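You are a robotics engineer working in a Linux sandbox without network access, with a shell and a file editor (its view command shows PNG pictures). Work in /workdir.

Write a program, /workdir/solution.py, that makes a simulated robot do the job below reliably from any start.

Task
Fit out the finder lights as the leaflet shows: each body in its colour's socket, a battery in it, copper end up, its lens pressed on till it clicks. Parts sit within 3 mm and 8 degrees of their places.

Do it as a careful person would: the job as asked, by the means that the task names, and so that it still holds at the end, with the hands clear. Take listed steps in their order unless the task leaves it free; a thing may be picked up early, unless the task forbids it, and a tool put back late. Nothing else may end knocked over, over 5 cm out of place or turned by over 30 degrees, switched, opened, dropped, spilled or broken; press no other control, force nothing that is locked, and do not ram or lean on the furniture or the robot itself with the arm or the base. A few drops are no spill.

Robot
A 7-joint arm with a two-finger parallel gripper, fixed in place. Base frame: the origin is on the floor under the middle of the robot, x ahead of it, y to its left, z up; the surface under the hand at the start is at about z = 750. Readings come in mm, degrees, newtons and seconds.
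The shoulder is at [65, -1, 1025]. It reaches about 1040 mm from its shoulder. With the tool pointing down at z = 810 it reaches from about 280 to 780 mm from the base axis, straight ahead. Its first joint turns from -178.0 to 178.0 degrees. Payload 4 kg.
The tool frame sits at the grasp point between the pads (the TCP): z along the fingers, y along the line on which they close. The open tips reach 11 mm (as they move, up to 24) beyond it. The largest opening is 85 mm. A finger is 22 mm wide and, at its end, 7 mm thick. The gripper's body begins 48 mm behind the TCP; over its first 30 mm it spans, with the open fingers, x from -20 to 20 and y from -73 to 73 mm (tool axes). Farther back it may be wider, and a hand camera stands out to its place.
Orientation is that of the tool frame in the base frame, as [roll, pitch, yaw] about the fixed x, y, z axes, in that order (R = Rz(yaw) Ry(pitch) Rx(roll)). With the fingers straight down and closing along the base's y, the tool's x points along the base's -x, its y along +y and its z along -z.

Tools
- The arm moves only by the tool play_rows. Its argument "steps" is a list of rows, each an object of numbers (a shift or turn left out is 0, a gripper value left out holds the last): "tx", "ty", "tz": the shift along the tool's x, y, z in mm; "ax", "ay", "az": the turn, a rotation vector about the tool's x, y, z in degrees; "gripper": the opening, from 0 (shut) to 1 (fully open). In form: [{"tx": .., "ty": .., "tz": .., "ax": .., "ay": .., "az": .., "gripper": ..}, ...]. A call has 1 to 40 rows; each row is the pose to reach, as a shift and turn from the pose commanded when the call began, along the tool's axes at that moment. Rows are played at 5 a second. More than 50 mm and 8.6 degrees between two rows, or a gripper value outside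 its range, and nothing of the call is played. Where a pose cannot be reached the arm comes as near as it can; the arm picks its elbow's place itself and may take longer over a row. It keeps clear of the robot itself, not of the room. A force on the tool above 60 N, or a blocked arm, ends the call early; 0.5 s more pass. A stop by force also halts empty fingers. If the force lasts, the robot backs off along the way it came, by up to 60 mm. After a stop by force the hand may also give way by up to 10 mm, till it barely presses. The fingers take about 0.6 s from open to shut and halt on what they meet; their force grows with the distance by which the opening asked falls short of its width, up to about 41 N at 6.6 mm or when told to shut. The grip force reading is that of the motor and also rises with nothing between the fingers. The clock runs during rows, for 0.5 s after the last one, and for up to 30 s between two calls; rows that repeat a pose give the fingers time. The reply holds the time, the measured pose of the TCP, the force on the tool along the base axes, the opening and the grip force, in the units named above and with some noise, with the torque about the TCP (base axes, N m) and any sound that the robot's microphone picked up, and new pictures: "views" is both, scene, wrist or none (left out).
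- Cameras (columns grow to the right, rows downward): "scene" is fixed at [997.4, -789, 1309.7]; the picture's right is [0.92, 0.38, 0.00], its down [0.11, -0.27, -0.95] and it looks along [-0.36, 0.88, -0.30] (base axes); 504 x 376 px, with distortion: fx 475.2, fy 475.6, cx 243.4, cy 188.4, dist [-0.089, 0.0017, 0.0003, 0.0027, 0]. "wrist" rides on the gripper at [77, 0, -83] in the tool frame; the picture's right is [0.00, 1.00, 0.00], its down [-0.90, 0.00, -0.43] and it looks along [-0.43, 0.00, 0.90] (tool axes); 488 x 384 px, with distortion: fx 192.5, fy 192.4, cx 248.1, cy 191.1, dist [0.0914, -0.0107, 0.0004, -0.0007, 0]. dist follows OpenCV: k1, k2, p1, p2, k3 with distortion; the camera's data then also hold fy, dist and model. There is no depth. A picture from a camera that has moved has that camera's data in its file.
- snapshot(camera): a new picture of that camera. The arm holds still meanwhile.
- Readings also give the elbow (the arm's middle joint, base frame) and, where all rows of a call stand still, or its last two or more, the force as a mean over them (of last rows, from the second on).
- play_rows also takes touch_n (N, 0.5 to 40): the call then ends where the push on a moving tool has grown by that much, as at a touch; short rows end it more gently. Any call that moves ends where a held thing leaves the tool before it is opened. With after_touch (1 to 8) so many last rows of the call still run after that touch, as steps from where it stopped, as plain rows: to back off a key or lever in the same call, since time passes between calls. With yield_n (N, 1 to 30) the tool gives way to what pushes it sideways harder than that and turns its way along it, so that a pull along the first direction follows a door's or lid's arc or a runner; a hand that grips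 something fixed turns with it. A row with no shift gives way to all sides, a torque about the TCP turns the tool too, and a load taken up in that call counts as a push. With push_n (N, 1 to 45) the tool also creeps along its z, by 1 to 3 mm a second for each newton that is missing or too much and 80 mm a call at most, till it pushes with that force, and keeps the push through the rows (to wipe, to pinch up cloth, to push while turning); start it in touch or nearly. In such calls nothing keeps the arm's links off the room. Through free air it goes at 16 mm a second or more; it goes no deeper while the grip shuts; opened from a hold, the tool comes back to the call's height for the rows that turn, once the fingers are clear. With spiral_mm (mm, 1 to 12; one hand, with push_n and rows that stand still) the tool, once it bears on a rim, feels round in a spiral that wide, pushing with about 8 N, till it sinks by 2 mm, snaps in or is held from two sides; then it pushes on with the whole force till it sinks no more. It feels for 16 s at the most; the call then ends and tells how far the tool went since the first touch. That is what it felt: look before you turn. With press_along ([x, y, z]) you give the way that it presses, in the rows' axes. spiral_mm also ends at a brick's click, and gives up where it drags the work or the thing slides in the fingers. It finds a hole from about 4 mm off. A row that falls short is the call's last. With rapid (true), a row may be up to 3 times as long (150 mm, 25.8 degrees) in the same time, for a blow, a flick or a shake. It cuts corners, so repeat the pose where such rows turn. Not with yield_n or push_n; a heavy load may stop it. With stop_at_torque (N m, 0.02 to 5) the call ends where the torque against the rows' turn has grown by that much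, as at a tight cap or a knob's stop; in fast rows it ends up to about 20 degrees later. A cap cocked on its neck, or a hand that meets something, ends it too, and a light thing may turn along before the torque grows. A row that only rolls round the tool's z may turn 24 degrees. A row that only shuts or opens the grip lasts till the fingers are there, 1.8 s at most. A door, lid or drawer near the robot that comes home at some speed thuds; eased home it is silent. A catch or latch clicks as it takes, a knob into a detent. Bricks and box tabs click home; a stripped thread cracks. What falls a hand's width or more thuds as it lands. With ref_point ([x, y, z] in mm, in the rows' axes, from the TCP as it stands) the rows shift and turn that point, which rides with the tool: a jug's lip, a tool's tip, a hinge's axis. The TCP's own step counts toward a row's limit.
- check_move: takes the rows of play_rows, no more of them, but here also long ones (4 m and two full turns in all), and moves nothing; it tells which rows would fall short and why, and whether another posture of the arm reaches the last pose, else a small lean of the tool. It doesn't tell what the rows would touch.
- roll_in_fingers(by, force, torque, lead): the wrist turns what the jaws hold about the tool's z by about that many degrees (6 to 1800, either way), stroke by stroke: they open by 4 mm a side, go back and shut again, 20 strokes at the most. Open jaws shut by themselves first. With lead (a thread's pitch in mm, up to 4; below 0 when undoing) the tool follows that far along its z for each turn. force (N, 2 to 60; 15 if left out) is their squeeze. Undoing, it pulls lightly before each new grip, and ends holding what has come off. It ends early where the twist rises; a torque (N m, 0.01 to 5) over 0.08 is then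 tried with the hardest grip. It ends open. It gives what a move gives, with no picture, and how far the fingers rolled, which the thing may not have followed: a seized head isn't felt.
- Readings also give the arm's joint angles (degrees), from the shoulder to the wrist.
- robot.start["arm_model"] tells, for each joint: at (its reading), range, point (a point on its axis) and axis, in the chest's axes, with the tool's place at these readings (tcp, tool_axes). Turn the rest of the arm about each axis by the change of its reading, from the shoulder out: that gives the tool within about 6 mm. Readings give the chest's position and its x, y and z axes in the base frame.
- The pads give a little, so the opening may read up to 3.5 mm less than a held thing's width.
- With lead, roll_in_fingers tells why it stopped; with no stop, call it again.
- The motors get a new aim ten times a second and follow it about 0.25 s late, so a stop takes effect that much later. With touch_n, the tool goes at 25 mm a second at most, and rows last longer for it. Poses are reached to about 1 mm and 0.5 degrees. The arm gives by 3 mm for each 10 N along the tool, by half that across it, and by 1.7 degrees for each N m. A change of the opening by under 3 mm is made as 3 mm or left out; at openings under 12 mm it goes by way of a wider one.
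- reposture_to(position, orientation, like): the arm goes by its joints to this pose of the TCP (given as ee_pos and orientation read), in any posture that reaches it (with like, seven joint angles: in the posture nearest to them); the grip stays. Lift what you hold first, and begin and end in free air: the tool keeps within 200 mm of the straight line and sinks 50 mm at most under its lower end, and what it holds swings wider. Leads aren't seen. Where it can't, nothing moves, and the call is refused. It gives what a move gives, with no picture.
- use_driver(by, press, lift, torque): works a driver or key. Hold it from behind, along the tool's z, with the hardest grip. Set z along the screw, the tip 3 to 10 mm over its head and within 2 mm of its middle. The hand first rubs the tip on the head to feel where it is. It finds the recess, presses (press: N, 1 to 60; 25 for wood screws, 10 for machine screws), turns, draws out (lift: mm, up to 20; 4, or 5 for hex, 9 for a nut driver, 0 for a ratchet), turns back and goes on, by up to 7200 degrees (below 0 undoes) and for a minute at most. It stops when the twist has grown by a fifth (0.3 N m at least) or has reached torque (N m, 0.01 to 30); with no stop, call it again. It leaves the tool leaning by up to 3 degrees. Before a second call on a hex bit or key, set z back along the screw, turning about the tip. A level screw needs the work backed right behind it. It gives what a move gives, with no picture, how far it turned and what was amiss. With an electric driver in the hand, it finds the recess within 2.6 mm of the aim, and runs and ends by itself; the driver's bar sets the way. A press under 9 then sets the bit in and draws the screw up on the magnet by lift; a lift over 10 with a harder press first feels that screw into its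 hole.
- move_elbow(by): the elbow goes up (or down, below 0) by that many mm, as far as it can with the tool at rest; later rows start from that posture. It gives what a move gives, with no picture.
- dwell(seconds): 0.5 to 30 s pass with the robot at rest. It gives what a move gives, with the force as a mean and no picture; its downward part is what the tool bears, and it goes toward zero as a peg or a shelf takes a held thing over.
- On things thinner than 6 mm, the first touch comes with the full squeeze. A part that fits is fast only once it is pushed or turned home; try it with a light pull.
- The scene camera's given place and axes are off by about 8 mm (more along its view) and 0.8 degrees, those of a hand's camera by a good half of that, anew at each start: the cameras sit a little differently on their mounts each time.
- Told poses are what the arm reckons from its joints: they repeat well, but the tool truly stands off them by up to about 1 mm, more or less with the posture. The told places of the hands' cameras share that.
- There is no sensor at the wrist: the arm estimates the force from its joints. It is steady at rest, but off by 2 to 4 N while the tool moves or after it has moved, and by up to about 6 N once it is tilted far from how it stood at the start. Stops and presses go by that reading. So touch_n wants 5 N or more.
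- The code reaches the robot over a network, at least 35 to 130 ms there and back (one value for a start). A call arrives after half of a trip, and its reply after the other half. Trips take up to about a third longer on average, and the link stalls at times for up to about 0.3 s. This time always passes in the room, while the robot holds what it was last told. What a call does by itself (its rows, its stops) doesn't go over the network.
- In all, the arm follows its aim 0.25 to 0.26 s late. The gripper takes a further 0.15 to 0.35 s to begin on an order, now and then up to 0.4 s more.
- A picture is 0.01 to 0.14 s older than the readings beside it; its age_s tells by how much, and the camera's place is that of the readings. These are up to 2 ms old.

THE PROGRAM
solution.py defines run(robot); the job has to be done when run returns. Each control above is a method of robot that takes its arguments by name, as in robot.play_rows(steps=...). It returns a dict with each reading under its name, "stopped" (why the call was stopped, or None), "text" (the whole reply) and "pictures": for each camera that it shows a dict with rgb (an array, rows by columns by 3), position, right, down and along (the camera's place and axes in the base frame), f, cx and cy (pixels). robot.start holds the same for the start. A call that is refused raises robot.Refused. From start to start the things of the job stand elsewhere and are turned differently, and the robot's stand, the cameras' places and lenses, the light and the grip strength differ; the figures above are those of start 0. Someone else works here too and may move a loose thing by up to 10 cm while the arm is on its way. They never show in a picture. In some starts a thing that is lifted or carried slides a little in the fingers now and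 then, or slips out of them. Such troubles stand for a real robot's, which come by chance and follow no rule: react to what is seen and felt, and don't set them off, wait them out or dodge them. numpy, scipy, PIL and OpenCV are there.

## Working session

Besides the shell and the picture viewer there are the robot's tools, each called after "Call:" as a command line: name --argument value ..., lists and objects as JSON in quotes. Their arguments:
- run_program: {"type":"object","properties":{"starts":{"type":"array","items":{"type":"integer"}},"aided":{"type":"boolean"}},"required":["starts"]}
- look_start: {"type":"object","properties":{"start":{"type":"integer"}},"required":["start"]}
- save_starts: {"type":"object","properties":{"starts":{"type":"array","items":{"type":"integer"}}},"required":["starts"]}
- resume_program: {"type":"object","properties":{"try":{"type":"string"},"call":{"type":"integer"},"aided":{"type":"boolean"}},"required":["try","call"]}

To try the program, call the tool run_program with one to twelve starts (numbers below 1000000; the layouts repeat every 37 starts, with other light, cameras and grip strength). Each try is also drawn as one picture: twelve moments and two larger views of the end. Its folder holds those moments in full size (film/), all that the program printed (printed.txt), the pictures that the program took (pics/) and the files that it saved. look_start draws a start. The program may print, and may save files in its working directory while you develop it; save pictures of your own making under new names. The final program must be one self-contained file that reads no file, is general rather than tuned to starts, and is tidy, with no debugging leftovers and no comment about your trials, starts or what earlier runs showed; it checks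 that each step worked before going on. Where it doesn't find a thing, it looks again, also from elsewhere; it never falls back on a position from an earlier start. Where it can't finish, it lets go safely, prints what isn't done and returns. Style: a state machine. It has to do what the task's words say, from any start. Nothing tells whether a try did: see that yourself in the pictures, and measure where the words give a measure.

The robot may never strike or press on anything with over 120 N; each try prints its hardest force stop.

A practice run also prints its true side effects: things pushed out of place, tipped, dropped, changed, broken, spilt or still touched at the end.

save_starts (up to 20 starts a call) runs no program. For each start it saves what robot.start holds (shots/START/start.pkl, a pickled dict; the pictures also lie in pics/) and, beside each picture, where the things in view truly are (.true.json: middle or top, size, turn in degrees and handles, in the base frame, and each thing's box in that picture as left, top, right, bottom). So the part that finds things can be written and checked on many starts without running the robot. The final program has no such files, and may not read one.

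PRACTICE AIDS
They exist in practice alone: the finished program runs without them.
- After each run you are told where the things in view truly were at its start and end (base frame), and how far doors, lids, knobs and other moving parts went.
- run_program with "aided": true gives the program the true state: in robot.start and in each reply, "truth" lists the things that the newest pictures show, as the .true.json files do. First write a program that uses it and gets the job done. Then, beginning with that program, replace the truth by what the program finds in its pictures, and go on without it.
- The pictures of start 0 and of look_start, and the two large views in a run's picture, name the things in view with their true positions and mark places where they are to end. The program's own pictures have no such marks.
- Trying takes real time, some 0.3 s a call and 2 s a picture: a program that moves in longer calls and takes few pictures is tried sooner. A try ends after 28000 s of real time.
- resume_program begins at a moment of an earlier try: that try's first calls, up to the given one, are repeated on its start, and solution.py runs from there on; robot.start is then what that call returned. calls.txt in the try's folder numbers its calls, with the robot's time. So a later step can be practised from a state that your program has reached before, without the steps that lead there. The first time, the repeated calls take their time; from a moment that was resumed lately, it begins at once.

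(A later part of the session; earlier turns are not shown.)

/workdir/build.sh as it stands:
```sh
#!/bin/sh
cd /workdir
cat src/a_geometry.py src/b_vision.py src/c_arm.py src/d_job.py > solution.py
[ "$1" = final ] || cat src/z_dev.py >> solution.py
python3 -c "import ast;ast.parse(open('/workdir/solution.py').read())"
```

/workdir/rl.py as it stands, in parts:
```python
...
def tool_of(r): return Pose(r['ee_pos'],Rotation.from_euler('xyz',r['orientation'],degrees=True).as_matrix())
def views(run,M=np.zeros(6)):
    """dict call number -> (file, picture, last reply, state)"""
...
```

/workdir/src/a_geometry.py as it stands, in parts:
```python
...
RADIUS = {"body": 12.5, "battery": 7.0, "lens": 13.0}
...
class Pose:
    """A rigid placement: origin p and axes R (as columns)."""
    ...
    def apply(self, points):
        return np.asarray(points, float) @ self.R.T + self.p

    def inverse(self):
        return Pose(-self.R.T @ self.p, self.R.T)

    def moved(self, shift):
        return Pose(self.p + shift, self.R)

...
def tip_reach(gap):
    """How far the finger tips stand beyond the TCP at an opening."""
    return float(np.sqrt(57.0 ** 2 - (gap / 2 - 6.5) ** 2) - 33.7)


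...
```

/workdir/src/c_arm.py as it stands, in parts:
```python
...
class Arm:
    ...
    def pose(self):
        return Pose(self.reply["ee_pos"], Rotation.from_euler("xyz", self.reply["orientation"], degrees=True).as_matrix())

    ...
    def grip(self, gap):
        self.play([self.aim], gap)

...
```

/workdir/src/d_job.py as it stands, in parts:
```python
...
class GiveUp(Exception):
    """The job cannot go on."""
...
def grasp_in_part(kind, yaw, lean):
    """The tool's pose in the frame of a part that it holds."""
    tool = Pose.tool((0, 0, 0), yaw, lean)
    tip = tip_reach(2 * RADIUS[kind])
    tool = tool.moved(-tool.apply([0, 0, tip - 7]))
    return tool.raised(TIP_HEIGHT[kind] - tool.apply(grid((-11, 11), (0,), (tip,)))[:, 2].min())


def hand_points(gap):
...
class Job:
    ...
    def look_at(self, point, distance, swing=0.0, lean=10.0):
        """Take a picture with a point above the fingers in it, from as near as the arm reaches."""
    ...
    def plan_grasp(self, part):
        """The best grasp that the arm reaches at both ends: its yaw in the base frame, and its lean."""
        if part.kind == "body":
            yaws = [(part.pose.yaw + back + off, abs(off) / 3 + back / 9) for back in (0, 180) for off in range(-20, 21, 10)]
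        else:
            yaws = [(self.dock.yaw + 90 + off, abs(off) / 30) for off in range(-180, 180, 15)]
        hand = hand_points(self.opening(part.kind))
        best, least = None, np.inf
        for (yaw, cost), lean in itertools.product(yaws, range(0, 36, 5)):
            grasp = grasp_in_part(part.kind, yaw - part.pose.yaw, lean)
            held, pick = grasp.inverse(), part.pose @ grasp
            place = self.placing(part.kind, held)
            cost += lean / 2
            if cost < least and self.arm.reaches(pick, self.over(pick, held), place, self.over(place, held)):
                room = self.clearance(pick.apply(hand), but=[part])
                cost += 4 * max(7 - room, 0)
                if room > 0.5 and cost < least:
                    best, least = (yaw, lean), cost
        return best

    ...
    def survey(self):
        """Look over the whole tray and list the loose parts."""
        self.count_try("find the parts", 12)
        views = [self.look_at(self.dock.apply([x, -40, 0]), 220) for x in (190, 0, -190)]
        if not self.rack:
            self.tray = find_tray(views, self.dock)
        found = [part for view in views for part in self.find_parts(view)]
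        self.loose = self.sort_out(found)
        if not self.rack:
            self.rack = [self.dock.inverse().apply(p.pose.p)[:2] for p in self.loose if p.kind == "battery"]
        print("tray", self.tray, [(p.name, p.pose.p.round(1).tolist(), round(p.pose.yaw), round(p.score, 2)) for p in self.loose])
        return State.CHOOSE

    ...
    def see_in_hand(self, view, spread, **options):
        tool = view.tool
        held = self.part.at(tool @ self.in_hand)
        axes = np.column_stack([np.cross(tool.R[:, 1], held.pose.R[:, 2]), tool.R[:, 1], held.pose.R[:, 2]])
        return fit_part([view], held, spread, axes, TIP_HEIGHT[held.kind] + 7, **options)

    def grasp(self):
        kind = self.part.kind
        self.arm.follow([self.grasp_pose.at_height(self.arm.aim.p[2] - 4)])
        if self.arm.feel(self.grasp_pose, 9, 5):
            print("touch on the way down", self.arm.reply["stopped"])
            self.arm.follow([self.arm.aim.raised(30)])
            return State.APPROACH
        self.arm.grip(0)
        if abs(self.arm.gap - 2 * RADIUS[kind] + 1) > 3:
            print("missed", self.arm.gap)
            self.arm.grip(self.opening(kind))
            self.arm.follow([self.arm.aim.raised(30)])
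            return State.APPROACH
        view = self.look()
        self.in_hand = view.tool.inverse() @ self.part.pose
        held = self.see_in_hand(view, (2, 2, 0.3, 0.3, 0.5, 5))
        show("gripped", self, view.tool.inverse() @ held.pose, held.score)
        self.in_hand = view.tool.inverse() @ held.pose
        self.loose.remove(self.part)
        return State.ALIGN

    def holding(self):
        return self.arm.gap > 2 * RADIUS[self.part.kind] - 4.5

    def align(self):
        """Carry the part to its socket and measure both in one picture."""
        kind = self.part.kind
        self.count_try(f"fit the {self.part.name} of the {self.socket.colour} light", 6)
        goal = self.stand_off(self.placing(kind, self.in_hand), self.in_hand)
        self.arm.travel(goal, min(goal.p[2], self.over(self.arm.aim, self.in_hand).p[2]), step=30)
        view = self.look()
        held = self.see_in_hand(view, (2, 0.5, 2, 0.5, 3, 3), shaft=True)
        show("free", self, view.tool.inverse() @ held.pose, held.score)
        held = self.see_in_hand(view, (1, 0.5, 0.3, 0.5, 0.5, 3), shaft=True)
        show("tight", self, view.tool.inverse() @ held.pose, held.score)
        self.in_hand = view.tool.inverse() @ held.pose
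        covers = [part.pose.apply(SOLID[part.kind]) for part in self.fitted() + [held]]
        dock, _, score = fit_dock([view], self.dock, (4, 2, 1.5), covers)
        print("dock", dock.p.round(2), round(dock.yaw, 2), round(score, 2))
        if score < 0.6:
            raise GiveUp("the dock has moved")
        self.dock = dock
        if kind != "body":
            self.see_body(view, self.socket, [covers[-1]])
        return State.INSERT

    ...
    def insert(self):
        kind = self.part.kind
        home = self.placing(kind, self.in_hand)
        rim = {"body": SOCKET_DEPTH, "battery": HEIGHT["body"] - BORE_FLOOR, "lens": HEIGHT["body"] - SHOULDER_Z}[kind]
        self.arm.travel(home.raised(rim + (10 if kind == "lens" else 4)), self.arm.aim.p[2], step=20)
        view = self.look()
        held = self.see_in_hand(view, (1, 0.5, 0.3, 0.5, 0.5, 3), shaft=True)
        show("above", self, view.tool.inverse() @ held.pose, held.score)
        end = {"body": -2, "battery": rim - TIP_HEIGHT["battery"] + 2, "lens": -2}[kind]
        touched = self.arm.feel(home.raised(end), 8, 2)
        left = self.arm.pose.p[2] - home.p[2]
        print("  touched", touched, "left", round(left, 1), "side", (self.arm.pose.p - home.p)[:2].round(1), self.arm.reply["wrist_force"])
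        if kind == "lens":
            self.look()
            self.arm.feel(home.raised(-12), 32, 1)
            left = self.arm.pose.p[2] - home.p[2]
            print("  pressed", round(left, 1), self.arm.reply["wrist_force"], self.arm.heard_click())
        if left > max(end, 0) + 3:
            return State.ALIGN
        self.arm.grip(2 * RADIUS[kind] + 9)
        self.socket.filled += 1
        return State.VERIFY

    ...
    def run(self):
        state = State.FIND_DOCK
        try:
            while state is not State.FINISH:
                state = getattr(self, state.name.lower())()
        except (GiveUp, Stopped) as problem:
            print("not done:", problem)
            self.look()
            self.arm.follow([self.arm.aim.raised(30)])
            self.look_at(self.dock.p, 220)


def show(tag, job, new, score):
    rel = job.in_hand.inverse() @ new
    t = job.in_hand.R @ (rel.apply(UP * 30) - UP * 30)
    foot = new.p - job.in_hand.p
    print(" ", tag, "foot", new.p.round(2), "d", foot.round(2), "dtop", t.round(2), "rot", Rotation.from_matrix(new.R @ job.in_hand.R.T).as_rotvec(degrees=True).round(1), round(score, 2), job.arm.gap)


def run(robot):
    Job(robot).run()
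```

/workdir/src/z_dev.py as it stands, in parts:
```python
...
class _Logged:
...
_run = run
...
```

```bash
cd /workdir && cat > anom.py <<'EOF'
import sys,re,numpy as np
for run in sys.argv[1:]:
    print('==',run); cur=''
    for l in open(run+'/printed.txt'):
        l=l.rstrip()
        if 'plan' in l:
            cur=l.split(' plan')[0]; m=re.search(r'\] ([\d.]+) (-?[\d.]+) ([\d.]+)$',l)
            if float(m[1])>3 or abs(float(m[2]))>12: print(l)
        elif l.startswith('  free'):
            d=np.array(re.search(r' d \[(.*?)\]',l)[1].split(),float); r=np.array(re.search(r'rot \[(.*?)\]',l)[1].split(),float)
            if np.abs(d).max()>1.8 or np.abs(r).max()>2: print(cur,l)
        elif l.startswith('  above'):
            d=np.array(re.search(r' d \[(.*?)\]',l)[1].split(),float); r=np.array(re.search(r'rot \[(.*?)\]',l)[1].split(),float)
            if np.abs(d).max()>1.0 or np.abs(r).max()>1.5: print(cur,l)
        elif 'touched True' in l and 'lens' not in cur: print(cur,l)
        elif l.startswith('mount') or l.startswith('not done') or 'survey' in l or 'missed' in l or 'touch on' in l or (l.startswith('    [') and 'snap' not in l): print(cur,l[:200])
EOF
python3 anom.py runs/008_*
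```

```text
== runs/008_start1
 mount [ 2.59 -1.3   9.11  0.71  0.27  0.04] [703.87 151.08 784.66] -89.73 0.9959677419354839
 [12] survey
blue body not done: the purple body cannot be reached
== runs/008_start10
 mount [-0.21  0.91  4.29 -0.27  0.11 -0.3 ] [319.6  603.43 783.13] -45.07 0.9989669421487604
 [11] survey
red body plan (54.518729000381704, 5) seen [135.9 713.6 753.2] 0.4 25.1 0.51
yellow body plan (-4.631186335539139, 0) seen [163.  711.3 753. ] 80.2 -5.0 0.83
blue body not done: the purple body cannot be reached
== runs/008_start17
 mount [ 8.35  2.1  -0.82 -0.4  -0.03 -0.59] [424.22 566.58 781.88] -44.46 0.996969696969697
 [17] survey
red body plan (56.772887256178606, 0) seen [240.4 676.5 751.9] 2.1 22.1 0.64
green body plan (24.04803339510026, 20) seen [263.3 741.4 751.6] 1.4 100.7 0.61
green body plan (104.77605619753298, 15) seen [263.2 742.1 751.6] 0.8 19.1 0.71
green body   free foot [-12.76  -0.33  45.88] d [-1.94  0.5  -0.66] dtop [-1.61  0.55 -0.54] rot [-0.1 -0.7  0.6] 0.81 24.1
blue body plan (-144.8051568411437, 0) seen [174.2 654.6 751.7] 1.5 171.1 0.94
blue body not done: the purple body cannot be reached
== runs/008_start3
 mount [ 3.03 -3.9  -4.67  0.14  0.2  -0.08] [354.52 566.67 784.11] -45.0 0.9969635627530364
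 [11] survey
red body plan (57.10450206045849, 0) seen [170.3 676.7 754.1] 0.7 22.1 0.66
blue body not done: the purple body cannot be reached
== runs/008_start4
 mount [ 0.18 -2.7   2.33 -0.12 -0.22 -0.13] [283.73 495.79 783.39] -45.39 0.9958974358974358
 [11] survey
red body plan (54.45157604235656, 0) seen [ 99.8 606.  753.4] 1.4 24.6 0.66
green body plan (-15.72325739932873, 5) seen [122.1 671.4 753.4] 0.7 141.0 0.68
== runs/008_start5
 mount [-0.48 -6.42  4.92  0.16 -0.26 -0.37] [552.97 248.67 782.67] -89.83 0.9989775051124744
 [12] survey
red body plan (4.240126889142354, 0) seen [500.7 456.3 752.7] 0.9 29.3 0.68
green body   free foot [-4.97  0.84 43.61] d [-1.93 -1.01 -2.05] dtop [-0.58 -0.92 -1.9 ] rot [ 0.3 -2.6 -1. ] 0.77 24.0
green body   above foot [-6.23  0.89 45.14] d [-1.48  0.03 -0.3 ] dtop [-1.28  0.05 -0.27] rot [ 0.  -0.4  0.2] 0.66 24.0
blue body plan (178.3203631260238, 0) seen [439.  487.6 752.7] 1.3 163.0 0.88
purple body plan (18.256545420354815, 0) seen [562.9 426.1 752.7] 0.7 -77.7 0.68
purple body plan (-59.466763916010414, 5) seen [562.6 426.8 752.7] 0.8 -15.4 0.48
red lens   free foot [ 0.73  1.08 22.83] d [-0.45  0.39 -4.02] dtop [-0.66  0.38 -4.02] rot [-0.   0.4 -0. ] 0.91 25.5
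red lens   above foot [-3.13  1.09 26.37] d [-1.43  0.09 -0.19] dtop [-1.44  0.04 -0.19] rot [-0.1  0.  -0. ] 0.61 25.5
== runs/008_start6
 mount [ 0.4   1.57  1.17 -0.25 -0.55  0.03] [283.85 566.3  783.96] -45.03 1.0
 [11] survey
red body plan (48.18710212855977, 0) seen [ 99.8 676.4 754. ] 0.3 30.6 0.68
green body plan (148.93651174116178, 20) seen [122.5 741.9 753.6] 0.5 109.2 0.61
green body plan (98.1130336931731, 10) seen [122.4 741.5 753.6] 0.4 25.8 0.75
green body [65] survey
battery   free foot [-0.92  0.6  56.27] d [-0.53 -0.8   1.96] dtop [-1.03 -0.5   1.97] rot [0.6 1.  0. ] 0.92 14.0
== runs/008_start7
 mount [-1.49  2.94  7.01  0.22 -0.26  0.49] [354.16 495.5  783.9 ] -45.34 0.997946611909651
 [11] survey
red body plan (54.28348598952692, 0) seen [170.  605.5 753.9] 1.7 25.4 0.65
green body plan (-11.847434572421673, 5) seen [192.5 671.  754. ] 0.6 136.4 0.78
```

```bash
cd /workdir && cat > inhand.py <<'EOF'
exec(open('rl.py').read())
for run in sys.argv[1:]:
    print('==',run)
    V=views(run); prev=None
    for n,e in V.items():
        if e[3] not in ('grasp','align','insert') or not e[4]: continue
        T=tool_of(e[2]).inverse()
        c=[(np.linalg.norm(T.apply(t['centre'])-[0,0,25]),t) for t in e[4] if any(k in t['name'] for k in ('body','lens','battery'))]
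        d,t=min(c,key=lambda a:a[0]); q=T.apply(t['centre'])
        if e[3]=='grasp': prev=q; continue
        if np.abs(q-prev).max()>1.4: print(n,e[3],t['name'],prev,'->',q,q-prev,{k:v for k,v in t.items() if k not in('name','centre','box')}, e[2]['finger_gap'],e[2]['finger_force'])
        prev=q
EOF
python3 - <<'EOF'
exec(open('/workdir/rl.py').read())
V=views('/workdir/runs/008_start5'); print(V[25][4][:2])
EOF
python3 inhand.py runs/008_* 2>&1 | cut -c1-260
```

```text
[{'name': 'red light body', 'centre': [503.0, 458.0, 775.0], 'size': [25.0, 30.0, 41.0], 'yaw': -55.0, 'tilt': 0, 'foot_top_z': [754.0, 795.0]}, {'name': 'battery', 'centre': [438.0, 338.0, 778.0], 'size': [14.0, 14.0, 43.0], 'yaw': 0.0, 'tilt': 0, 'foot_top_z': [756.0, 799.0]}]
== runs/008_start1
== runs/008_start10
== runs/008_start17
== runs/008_start3
== runs/008_start4
173 insert battery [ 1.37 -0.31 12.7 ] -> [ 1.37 -0.98 31.8 ] [ 0.   -0.67 19.1 ] {'size': [14.0, 14.0, 43.0], 'yaw': 44.0, 'tilt': 1, 'foot_top_z': [776.0, 819.0]} 25.7 29.2
189 insert battery [ 0.46 -0.59 12.  ] -> [-0.74  0.1  30.6 ] [-1.2   0.69 18.61] {'size': [14.0, 14.0, 43.0], 'yaw': 45.0, 'tilt': 0, 'foot_top_z': [776.0, 819.0]} 26.4 29.1
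205 insert battery [ 1.73 -0.7  11.7 ] -> [ 0.46 -0.16 30.6 ] [-1.27  0.53 18.9 ] {'size': [14.0, 14.0, 43.0], 'yaw': 45.0, 'tilt': 0, 'foot_top_z': [776.0, 819.0]} 25.7 28.8
221 insert battery [ 0.42 -0.   13.  ] -> [-0.36 -0.86 31.6 ] [-0.78 -0.86 18.6 ] {'size': [14.0, 14.0, 43.0], 'yaw': 45.0, 'tilt': 1, 'foot_top_z': [776.0, 819.0]} 25.7 29.3
237 insert battery [ 0.73 -0.01 12.2 ] -> [ 1.61 -0.52 31.7 ] [ 0.88 -0.51 19.5 ] {'size': [14.0, 14.0, 43.0], 'yaw': 46.0, 'tilt': 1, 'foot_top_z': [776.0, 819.0]} 25.7 29.1
== runs/008_start5
55 align green light body [ 2.32 -0.53 23.59] -> [ 0.71 -0.75 21.26] [-1.62 -0.23 -2.33] {'size': [25.0, 30.0, 41.0], 'yaw': -90.0, 'tilt': 2, 'foot_top_z': [837.0, 879.0]} 24.0 25.0
175 align red lens [ 0.45 -0.52 13.  ] -> [-0.24 -1.02  9.3 ] [-0.69 -0.49 -3.7 ] {'size': [26.0, 26.0, 26.0], 'yaw': 0.0, 'tilt': 0, 'foot_top_z': [838.0, 864.0]} 25.5 24.9
179 insert battery [-0.03 -0.32  9.3 ] -> [-3.51 -0.94 30.99] [-3.48 -0.63 21.69] {'size': [14.0, 14.0, 43.0], 'yaw': 0.0, 'tilt': 0, 'foot_top_z': [776.0, 819.0]} 25.5 24.5
195 insert battery [-0.18 -0.6  13.1 ] -> [ 0.5  -0.35 31.9 ] [ 0.68  0.25 18.8 ] {'size': [14.0, 14.0, 43.0], 'yaw': 4.0, 'tilt': 0, 'foot_top_z': [776.0, 819.0]} 26.4 24.9
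211 insert battery [-0.32 -0.98 11.8 ] -> [-1.45 -1.31 30.5 ] [-1.12 -0.33 18.7 ] {'size': [14.0, 14.0, 43.0], 'yaw': 0.0, 'tilt': 1, 'foot_top_z': [776.0, 819.0]} 26.4 24.8
227 insert battery [-0.6  -0.92 11.4 ] -> [-0.54 -0.86 30.6 ] [ 0.05  0.07 19.2 ] {'size': [14.0, 14.0, 43.0], 'yaw': 4.0, 'tilt': 1, 'foot_top_z': [776.0, 819.0]} 25.5 24.4
243 insert battery [-0.82 -0.22 11.4 ] -> [-2.1  -1.47 33.8 ] [-1.28 -1.24 22.4 ] {'size': [14.0, 14.0, 43.0], 'yaw': 1.0, 'tilt': 0, 'foot_top_z': [776.0, 819.0]} 25.5 25.0
== runs/008_start6
181 insert battery [ 1.37  0.21 12.7 ] -> [ 1.12  0.21 31.2 ] [-0.25  0.   18.5 ] {'size': [14.0, 14.0, 43.0], 'yaw': 46.0, 'tilt': 1, 'foot_top_z': [776.0, 819.0]} 25.6 43.5
197 insert battery [ 0.24  0.16 13.2 ] -> [ 0.48  0.08 31.2 ] [ 0.24 -0.09 18.  ] {'size': [14.0, 14.0, 43.0], 'yaw': 43.0, 'tilt': 1, 'foot_top_z': [776.0, 819.0]} 26.4 43.9
213 insert battery [ 0.59 -0.34 11.7 ] -> [ 0.09 -0.28 30.4 ] [-0.51  0.05 18.7 ] {'size': [14.0, 14.0, 43.0], 'yaw': 46.0, 'tilt': 0, 'foot_top_z': [776.0, 819.0]} 26.4 44.1
229 insert battery [ 1.23  0.44 12.6 ] -> [ 1.38 -0.17 31.01] [ 0.14 -0.61 18.4 ] {'size': [14.0, 14.0, 43.0], 'yaw': 27.0, 'tilt': 0, 'foot_top_z': [776.0, 819.0]} 25.6 44.0
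245 insert battery [ 1.53 -0.01 13.2 ] -> [ 0.52  0.12 32.2 ] [-1.01  0.13 19.  ] {'size': [14.0, 14.0, 43.0], 'yaw': 45.0, 'tilt': 1, 'foot_top_z': [776.0, 819.0]} 25.6 43.9
== runs/008_start7
173 insert battery [ 1.73 -0.3  12.59] -> [ 0.36  0.18 34.5 ] [-1.37  0.48 21.91] {'size': [14.0, 14.0, 43.0], 'yaw': 45.0, 'tilt': 0, 'foot_top_z': [776.0, 819.0]} 25.6 33.8
189 insert battery [ 1.27  0.09 13.09] -> [ 1.02  0.05 32.3 ] [-0.25 -0.03 19.2 ] {'size': [14.0, 14.0, 43.0], 'yaw': 45.0, 'tilt': 1, 'foot_top_z': [776.0, 819.0]} 26.4 33.2
205 insert battery [ 1.6  -0.16 13.79] -> [ 0.4   0.14 31.7 ] [-1.21  0.3  17.9 ] {'size': [14.0, 14.0, 43.0], 'yaw': 45.0, 'tilt': 0, 'foot_top_z': [776.0, 819.0]} 26.4 33.6
221 insert battery [ 1.92  0.34 12.71] -> [ 1.8  -0.11 31.21] [-0.12 -0.45 18.49] {'size': [14.0, 14.0, 43.0], 'yaw': 46.0, 'tilt': 1, 'foot_top_z': [776.0, 819.0]} 25.6 34.0
237 insert battery [ 0.54  0.09 13.3 ] -> [ 0.3   0.66 32.  ] [-0.24  0.57 18.7 ] {'size': [14.0, 14.0, 43.0], 'yaw': 45.0, 'tilt': 1, 'foot_top_z': [776.0, 819.0]} 25.6 33.5
```

```bash
cd /workdir && python3 - <<'EOF'
d=open('src/d_job.py').read()
d=d.replace('''    tool = Pose.tool((0, 0, 0), yaw, lean)
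    tip = tip_reach(2 * RADIUS[kind])
    tool = tool.moved(-tool.apply([0, 0, tip - 7]))
''','''    tool = Pose.tool((0, 0, 0), yaw, lean)
    tip = tip_reach(2 * RADIUS[kind])
    tool = tool.moved(-tool.apply([0, 0, tip - 7]))
    if kind == "body" and abs(tool.R[0, 1]) > 0.9:
        tool = tool.moved([2.4, 0, 0])
''')
d=d.replace('''for off in range(-20, 21, 10)]
''','''for off in range(-20, 21, 10)]
            yaws += [(part.pose.yaw + side, 12) for side in (-90, 90)]
''')
d=d.replace("if abs(self.arm.gap - 2 * RADIUS[kind] + 1) > 3:","if not -4 < self.arm.gap - 2 * RADIUS[kind] < 7:")
d=d.replace('''        held = self.see_in_hand(view, (1, 0.5, 0.3, 0.5, 0.5, 3), shaft=True)
        show("tight", self, view.tool.inverse() @ held.pose, held.score)
''','''        if not self.holding():
            raise GiveUp("slipped")
''')
d=d.replace("held = self.see_in_hand(view, (2, 0.5, 2, 0.5, 3, 3), shaft=True)","held = self.see_in_hand(view, (2, 0.5, 2, 0.5, 3, 3), reaches=(7, 4, 2, 1.5), shaft=True)")
d=d.replace("self.arm.grip(2 * RADIUS[kind] + 9)","self.arm.grip(self.arm.gap + 10)")
d=d.replace('''            self.look_at(self.dock.p, 220)
''','''            [self.look_at(self.dock.apply([x, -40, 0]), 220) for x in (190, 0, -190)]
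''')
open('src/d_job.py','w').write(d)
z=open('src/z_dev.py').read()
z=z.replace('''def run(robot):
    _run(_Logged(robot))''','''import builtins as _b
_out = None
def print(*a):
    _b.print(*a, file=_out, flush=True)
    if str(a[0]).lower().startswith(('not done', 'done', 'all ')): _b.print(*a)
def run(robot):
    global _out
    _out = open('debug.txt', 'w')
    _run(_Logged(robot))''')
open('src/z_dev.py','w').write(z)
EOF
sed -i "s#/printed.txt#/debug.txt#" anom.py; ./build.sh
```

```text
(no output)
```

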